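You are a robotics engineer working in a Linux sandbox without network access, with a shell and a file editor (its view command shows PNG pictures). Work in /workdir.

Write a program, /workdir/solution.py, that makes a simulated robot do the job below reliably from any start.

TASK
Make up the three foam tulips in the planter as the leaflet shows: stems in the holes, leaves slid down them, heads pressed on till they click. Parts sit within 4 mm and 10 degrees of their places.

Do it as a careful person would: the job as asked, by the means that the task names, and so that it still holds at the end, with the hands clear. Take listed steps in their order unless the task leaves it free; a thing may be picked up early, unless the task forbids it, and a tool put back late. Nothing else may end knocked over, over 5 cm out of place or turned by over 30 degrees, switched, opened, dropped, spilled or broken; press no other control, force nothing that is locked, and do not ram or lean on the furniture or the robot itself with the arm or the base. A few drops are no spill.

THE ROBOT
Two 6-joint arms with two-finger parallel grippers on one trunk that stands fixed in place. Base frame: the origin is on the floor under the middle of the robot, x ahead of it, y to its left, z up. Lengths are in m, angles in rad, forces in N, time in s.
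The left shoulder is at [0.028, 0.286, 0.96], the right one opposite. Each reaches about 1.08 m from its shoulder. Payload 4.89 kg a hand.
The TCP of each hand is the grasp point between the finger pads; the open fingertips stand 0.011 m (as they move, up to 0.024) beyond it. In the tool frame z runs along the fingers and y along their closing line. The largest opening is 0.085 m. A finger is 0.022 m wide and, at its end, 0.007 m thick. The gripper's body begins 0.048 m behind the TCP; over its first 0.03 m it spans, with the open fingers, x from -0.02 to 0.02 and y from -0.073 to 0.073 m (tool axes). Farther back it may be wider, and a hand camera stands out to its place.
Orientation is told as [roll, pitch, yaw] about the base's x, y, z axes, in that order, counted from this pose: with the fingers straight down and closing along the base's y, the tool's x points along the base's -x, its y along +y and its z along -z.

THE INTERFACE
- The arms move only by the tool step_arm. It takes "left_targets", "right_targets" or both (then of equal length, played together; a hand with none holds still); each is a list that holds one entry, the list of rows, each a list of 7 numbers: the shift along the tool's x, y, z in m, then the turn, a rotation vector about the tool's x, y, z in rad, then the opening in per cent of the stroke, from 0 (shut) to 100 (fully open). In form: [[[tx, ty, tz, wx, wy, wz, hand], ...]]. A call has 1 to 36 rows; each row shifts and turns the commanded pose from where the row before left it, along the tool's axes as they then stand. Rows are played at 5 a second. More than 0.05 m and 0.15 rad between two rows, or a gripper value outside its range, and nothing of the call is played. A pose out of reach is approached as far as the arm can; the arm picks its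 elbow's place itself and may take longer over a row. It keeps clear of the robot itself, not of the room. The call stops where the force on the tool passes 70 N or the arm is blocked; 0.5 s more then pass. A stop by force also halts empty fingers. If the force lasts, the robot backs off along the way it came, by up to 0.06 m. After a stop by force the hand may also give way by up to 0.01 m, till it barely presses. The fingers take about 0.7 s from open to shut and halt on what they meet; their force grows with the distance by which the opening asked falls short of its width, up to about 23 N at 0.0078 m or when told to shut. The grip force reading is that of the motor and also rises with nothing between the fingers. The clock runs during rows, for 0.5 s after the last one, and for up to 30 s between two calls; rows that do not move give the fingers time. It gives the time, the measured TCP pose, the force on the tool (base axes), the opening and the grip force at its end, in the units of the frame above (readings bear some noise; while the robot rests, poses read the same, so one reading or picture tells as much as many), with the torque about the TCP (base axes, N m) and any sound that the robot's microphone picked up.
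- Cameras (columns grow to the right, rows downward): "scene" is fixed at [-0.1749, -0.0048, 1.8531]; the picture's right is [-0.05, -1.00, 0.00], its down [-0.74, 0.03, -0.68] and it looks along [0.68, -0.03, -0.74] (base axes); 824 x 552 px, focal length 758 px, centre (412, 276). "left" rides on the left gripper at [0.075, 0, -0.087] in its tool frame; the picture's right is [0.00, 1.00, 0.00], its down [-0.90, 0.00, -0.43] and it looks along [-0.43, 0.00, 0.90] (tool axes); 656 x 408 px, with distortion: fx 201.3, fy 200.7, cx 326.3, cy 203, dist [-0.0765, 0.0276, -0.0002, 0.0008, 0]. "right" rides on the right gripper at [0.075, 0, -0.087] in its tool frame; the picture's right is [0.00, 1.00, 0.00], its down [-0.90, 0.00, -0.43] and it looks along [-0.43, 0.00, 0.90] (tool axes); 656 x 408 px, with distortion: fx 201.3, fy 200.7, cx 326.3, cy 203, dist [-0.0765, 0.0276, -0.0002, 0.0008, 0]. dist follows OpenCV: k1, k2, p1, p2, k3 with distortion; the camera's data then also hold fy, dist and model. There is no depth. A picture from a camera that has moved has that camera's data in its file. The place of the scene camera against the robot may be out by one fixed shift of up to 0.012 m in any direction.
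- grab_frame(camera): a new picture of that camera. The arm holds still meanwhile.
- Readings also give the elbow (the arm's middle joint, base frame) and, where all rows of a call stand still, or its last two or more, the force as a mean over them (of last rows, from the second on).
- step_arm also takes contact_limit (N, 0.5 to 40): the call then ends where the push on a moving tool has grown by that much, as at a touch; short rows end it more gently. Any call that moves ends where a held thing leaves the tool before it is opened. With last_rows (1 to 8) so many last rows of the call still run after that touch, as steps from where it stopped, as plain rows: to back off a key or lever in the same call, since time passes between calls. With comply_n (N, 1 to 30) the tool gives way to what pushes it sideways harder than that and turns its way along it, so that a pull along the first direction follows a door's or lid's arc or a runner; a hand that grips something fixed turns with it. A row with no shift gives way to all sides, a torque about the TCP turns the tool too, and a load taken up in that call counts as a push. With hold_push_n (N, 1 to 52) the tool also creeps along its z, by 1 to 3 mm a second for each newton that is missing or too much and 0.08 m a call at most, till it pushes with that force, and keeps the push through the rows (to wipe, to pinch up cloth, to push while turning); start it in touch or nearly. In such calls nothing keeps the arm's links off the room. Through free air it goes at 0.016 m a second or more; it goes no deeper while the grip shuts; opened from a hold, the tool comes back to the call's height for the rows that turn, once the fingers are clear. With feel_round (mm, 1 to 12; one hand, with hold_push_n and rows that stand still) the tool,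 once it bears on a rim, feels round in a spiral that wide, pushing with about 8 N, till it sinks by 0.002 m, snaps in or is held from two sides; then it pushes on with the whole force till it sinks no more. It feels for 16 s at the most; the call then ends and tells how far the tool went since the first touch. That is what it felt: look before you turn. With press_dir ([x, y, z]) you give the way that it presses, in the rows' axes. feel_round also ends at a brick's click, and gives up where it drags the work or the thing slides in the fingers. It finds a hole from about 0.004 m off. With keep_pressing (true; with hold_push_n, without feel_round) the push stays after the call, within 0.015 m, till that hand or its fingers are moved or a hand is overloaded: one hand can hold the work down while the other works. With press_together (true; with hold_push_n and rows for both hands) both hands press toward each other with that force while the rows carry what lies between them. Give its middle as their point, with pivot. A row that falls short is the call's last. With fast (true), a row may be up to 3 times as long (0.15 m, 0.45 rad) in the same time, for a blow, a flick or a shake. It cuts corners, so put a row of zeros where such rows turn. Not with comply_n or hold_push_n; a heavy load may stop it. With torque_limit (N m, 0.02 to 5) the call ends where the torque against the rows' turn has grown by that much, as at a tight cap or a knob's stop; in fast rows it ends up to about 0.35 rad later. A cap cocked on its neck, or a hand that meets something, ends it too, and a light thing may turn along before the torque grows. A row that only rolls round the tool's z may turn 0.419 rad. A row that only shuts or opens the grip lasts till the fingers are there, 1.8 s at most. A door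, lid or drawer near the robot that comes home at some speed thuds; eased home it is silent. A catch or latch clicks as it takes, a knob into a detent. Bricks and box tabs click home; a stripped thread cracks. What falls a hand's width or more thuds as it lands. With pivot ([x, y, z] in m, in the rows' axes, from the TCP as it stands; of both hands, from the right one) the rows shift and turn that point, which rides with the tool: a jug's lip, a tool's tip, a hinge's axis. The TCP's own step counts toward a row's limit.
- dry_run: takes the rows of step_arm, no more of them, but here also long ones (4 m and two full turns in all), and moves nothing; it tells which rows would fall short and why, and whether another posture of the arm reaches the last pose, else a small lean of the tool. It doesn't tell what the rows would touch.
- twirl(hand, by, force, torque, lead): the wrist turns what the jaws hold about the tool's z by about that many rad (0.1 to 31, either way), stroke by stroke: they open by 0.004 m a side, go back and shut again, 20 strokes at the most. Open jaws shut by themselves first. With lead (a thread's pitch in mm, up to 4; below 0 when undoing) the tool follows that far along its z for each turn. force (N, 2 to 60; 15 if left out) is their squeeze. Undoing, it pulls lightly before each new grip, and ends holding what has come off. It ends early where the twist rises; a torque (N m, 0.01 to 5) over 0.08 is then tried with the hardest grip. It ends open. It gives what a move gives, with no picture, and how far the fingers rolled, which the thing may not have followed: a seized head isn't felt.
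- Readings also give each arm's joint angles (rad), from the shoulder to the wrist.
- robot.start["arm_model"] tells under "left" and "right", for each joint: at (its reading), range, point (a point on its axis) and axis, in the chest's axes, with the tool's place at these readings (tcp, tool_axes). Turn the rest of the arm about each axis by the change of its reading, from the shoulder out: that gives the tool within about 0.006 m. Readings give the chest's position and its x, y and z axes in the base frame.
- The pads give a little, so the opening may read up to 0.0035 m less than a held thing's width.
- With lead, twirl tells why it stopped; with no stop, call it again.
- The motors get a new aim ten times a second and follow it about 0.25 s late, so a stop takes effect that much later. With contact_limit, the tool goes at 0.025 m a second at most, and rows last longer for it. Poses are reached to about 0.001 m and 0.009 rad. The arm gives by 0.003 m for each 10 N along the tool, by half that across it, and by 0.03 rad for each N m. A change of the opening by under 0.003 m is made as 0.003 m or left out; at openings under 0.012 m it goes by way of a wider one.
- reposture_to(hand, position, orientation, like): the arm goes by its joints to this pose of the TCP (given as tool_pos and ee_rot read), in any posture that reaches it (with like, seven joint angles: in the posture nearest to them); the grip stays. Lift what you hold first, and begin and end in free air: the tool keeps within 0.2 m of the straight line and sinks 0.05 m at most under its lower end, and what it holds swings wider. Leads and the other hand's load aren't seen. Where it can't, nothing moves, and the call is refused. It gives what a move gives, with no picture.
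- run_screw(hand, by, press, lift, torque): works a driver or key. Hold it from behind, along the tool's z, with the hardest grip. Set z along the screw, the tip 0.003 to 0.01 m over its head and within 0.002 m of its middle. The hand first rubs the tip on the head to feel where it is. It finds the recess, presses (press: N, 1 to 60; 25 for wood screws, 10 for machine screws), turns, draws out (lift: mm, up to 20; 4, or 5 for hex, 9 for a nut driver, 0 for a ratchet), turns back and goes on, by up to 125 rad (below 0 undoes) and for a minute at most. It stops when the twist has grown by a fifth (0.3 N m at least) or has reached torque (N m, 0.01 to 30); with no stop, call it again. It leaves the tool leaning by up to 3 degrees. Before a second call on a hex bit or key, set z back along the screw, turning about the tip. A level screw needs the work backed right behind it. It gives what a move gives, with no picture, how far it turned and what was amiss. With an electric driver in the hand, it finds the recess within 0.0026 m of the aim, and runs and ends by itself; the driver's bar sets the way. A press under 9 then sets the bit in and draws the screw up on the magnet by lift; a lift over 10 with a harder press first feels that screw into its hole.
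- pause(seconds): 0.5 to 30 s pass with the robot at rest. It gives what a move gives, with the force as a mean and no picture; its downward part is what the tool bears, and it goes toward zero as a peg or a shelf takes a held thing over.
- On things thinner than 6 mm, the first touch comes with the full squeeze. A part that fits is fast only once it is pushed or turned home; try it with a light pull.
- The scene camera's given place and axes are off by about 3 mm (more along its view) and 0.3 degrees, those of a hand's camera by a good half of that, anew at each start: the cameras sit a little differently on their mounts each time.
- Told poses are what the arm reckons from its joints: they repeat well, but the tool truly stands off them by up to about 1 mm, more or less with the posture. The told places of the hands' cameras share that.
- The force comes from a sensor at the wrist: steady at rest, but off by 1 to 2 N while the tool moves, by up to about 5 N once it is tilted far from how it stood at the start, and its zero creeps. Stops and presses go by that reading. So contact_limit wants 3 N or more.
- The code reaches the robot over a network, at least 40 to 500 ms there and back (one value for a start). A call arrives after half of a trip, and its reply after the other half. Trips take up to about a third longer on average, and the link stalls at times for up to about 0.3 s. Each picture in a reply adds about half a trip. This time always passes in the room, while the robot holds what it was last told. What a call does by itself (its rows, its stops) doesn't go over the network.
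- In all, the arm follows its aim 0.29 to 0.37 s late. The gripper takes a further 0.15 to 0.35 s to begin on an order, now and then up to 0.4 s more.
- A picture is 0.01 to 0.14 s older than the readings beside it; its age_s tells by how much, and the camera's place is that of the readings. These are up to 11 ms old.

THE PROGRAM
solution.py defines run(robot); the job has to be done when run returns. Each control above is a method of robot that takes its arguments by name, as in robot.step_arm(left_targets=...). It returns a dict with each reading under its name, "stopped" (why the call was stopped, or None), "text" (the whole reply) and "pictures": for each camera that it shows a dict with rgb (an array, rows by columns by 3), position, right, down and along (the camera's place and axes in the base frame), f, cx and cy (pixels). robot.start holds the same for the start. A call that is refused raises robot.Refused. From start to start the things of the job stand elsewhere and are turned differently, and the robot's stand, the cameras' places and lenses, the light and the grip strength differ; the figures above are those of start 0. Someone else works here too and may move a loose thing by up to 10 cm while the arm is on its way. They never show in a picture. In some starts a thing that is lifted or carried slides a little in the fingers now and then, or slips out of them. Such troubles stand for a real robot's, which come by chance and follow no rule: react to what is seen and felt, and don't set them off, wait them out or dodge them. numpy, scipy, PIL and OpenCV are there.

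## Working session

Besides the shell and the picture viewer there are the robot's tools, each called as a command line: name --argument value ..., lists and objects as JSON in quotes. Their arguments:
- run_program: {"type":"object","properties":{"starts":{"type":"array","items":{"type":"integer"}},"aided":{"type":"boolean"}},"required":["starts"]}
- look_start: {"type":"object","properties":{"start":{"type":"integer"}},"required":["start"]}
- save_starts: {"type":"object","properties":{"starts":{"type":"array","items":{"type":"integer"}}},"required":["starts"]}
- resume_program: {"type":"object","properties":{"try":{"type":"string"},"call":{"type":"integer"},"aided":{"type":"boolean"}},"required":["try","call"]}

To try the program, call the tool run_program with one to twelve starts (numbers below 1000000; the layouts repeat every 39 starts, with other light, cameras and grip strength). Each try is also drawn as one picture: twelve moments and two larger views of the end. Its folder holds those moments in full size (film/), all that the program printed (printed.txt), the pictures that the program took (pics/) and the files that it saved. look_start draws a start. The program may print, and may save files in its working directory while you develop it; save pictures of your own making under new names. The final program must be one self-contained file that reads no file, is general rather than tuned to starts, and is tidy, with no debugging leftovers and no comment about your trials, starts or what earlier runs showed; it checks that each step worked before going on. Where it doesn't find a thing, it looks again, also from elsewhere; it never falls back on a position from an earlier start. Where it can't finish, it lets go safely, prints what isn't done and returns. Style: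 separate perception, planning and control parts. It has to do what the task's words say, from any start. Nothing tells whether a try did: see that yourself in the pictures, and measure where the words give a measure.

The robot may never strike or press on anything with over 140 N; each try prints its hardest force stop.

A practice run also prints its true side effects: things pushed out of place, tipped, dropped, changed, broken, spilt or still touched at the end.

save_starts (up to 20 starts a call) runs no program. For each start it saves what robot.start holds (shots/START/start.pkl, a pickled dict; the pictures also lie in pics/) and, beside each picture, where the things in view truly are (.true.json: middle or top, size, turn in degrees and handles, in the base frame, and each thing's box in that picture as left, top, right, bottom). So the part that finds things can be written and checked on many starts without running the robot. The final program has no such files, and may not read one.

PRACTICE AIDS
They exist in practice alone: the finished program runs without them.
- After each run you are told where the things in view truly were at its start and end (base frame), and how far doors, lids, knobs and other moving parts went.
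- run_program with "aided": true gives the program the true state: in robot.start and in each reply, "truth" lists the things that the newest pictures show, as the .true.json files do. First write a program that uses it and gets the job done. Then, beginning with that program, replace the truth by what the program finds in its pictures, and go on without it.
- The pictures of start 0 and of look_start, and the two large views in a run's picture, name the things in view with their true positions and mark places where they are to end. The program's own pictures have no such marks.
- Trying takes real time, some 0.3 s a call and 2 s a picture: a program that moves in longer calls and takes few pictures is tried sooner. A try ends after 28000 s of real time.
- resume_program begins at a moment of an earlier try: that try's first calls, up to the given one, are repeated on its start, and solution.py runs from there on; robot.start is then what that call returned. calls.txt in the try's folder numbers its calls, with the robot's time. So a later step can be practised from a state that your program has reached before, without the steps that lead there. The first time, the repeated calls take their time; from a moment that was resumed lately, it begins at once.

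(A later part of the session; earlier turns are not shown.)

View /tmp/ends.png

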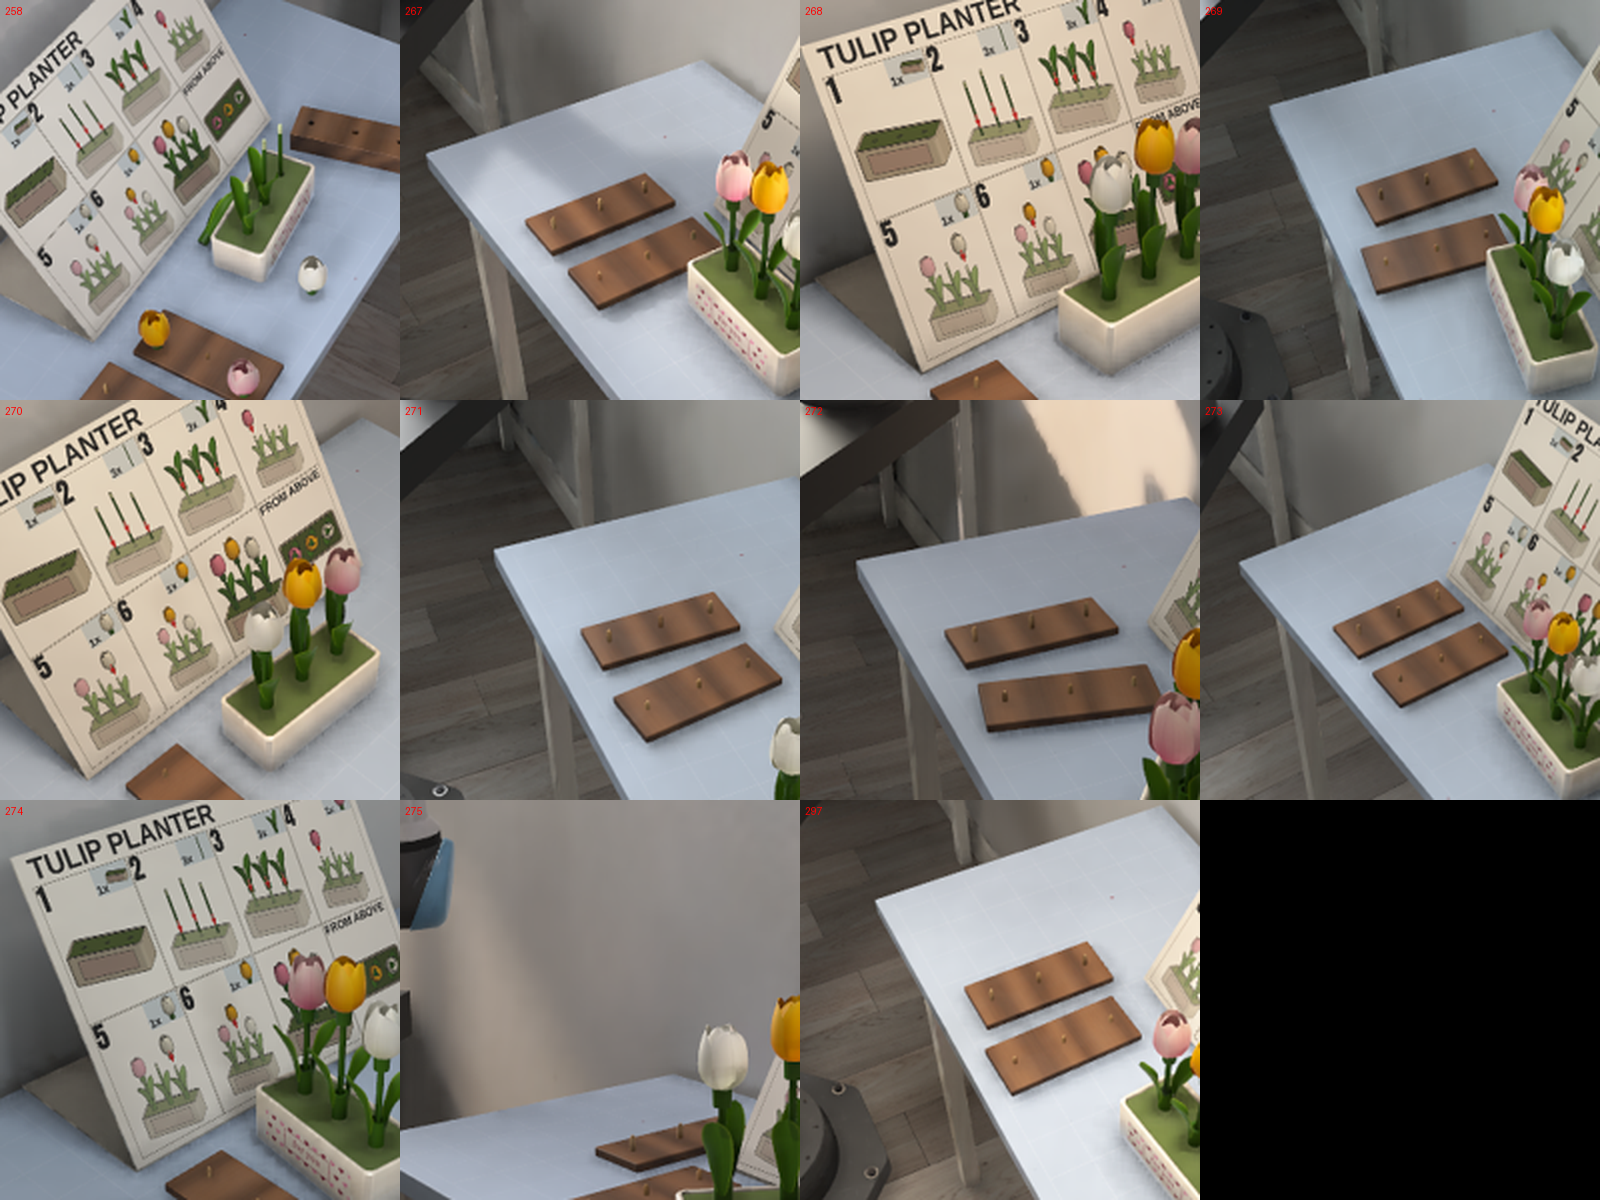

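View /workdir/runs/047_start258/film.png

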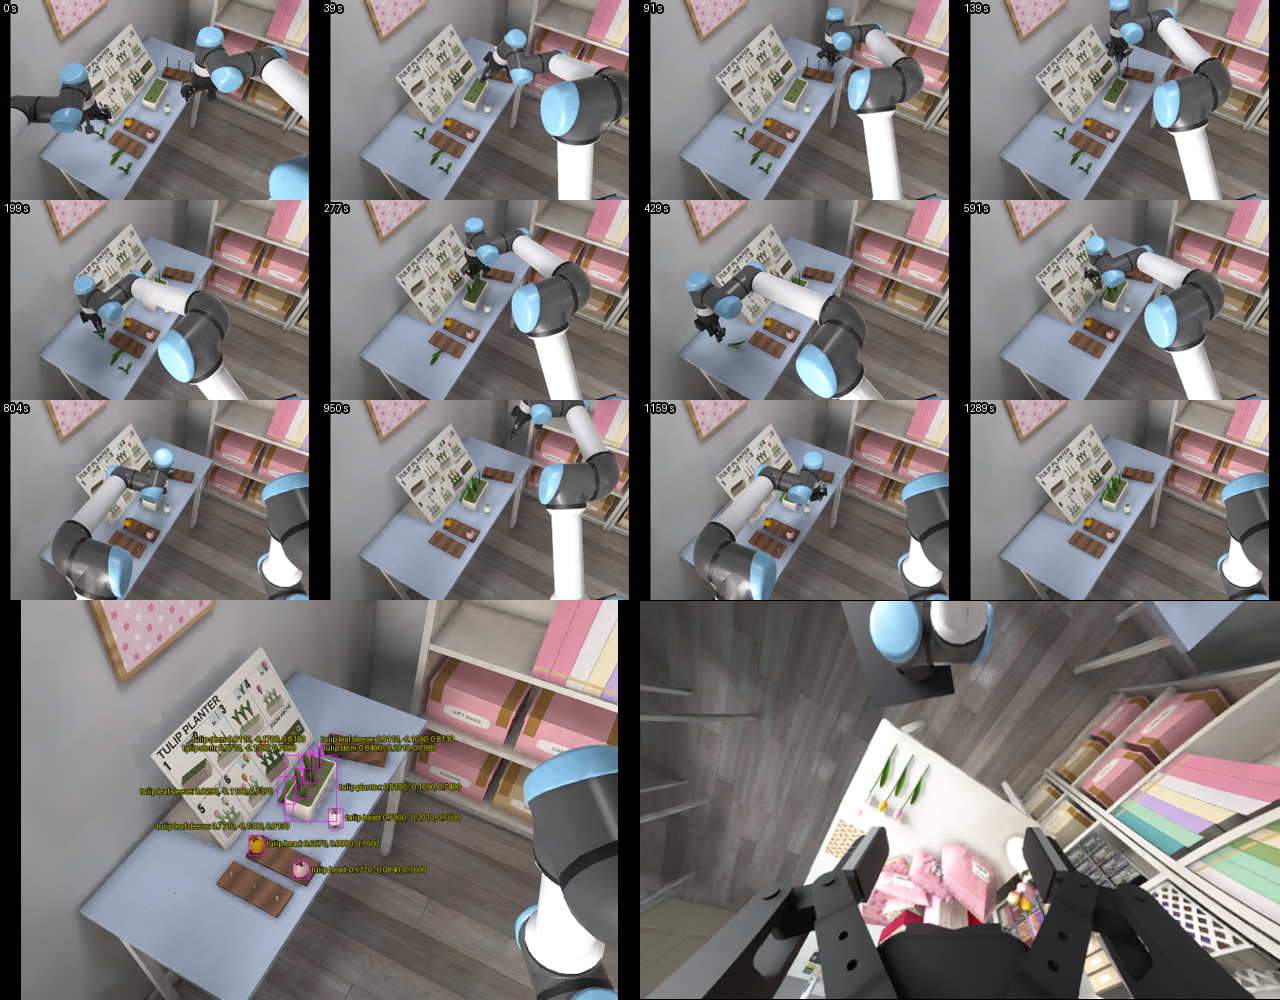

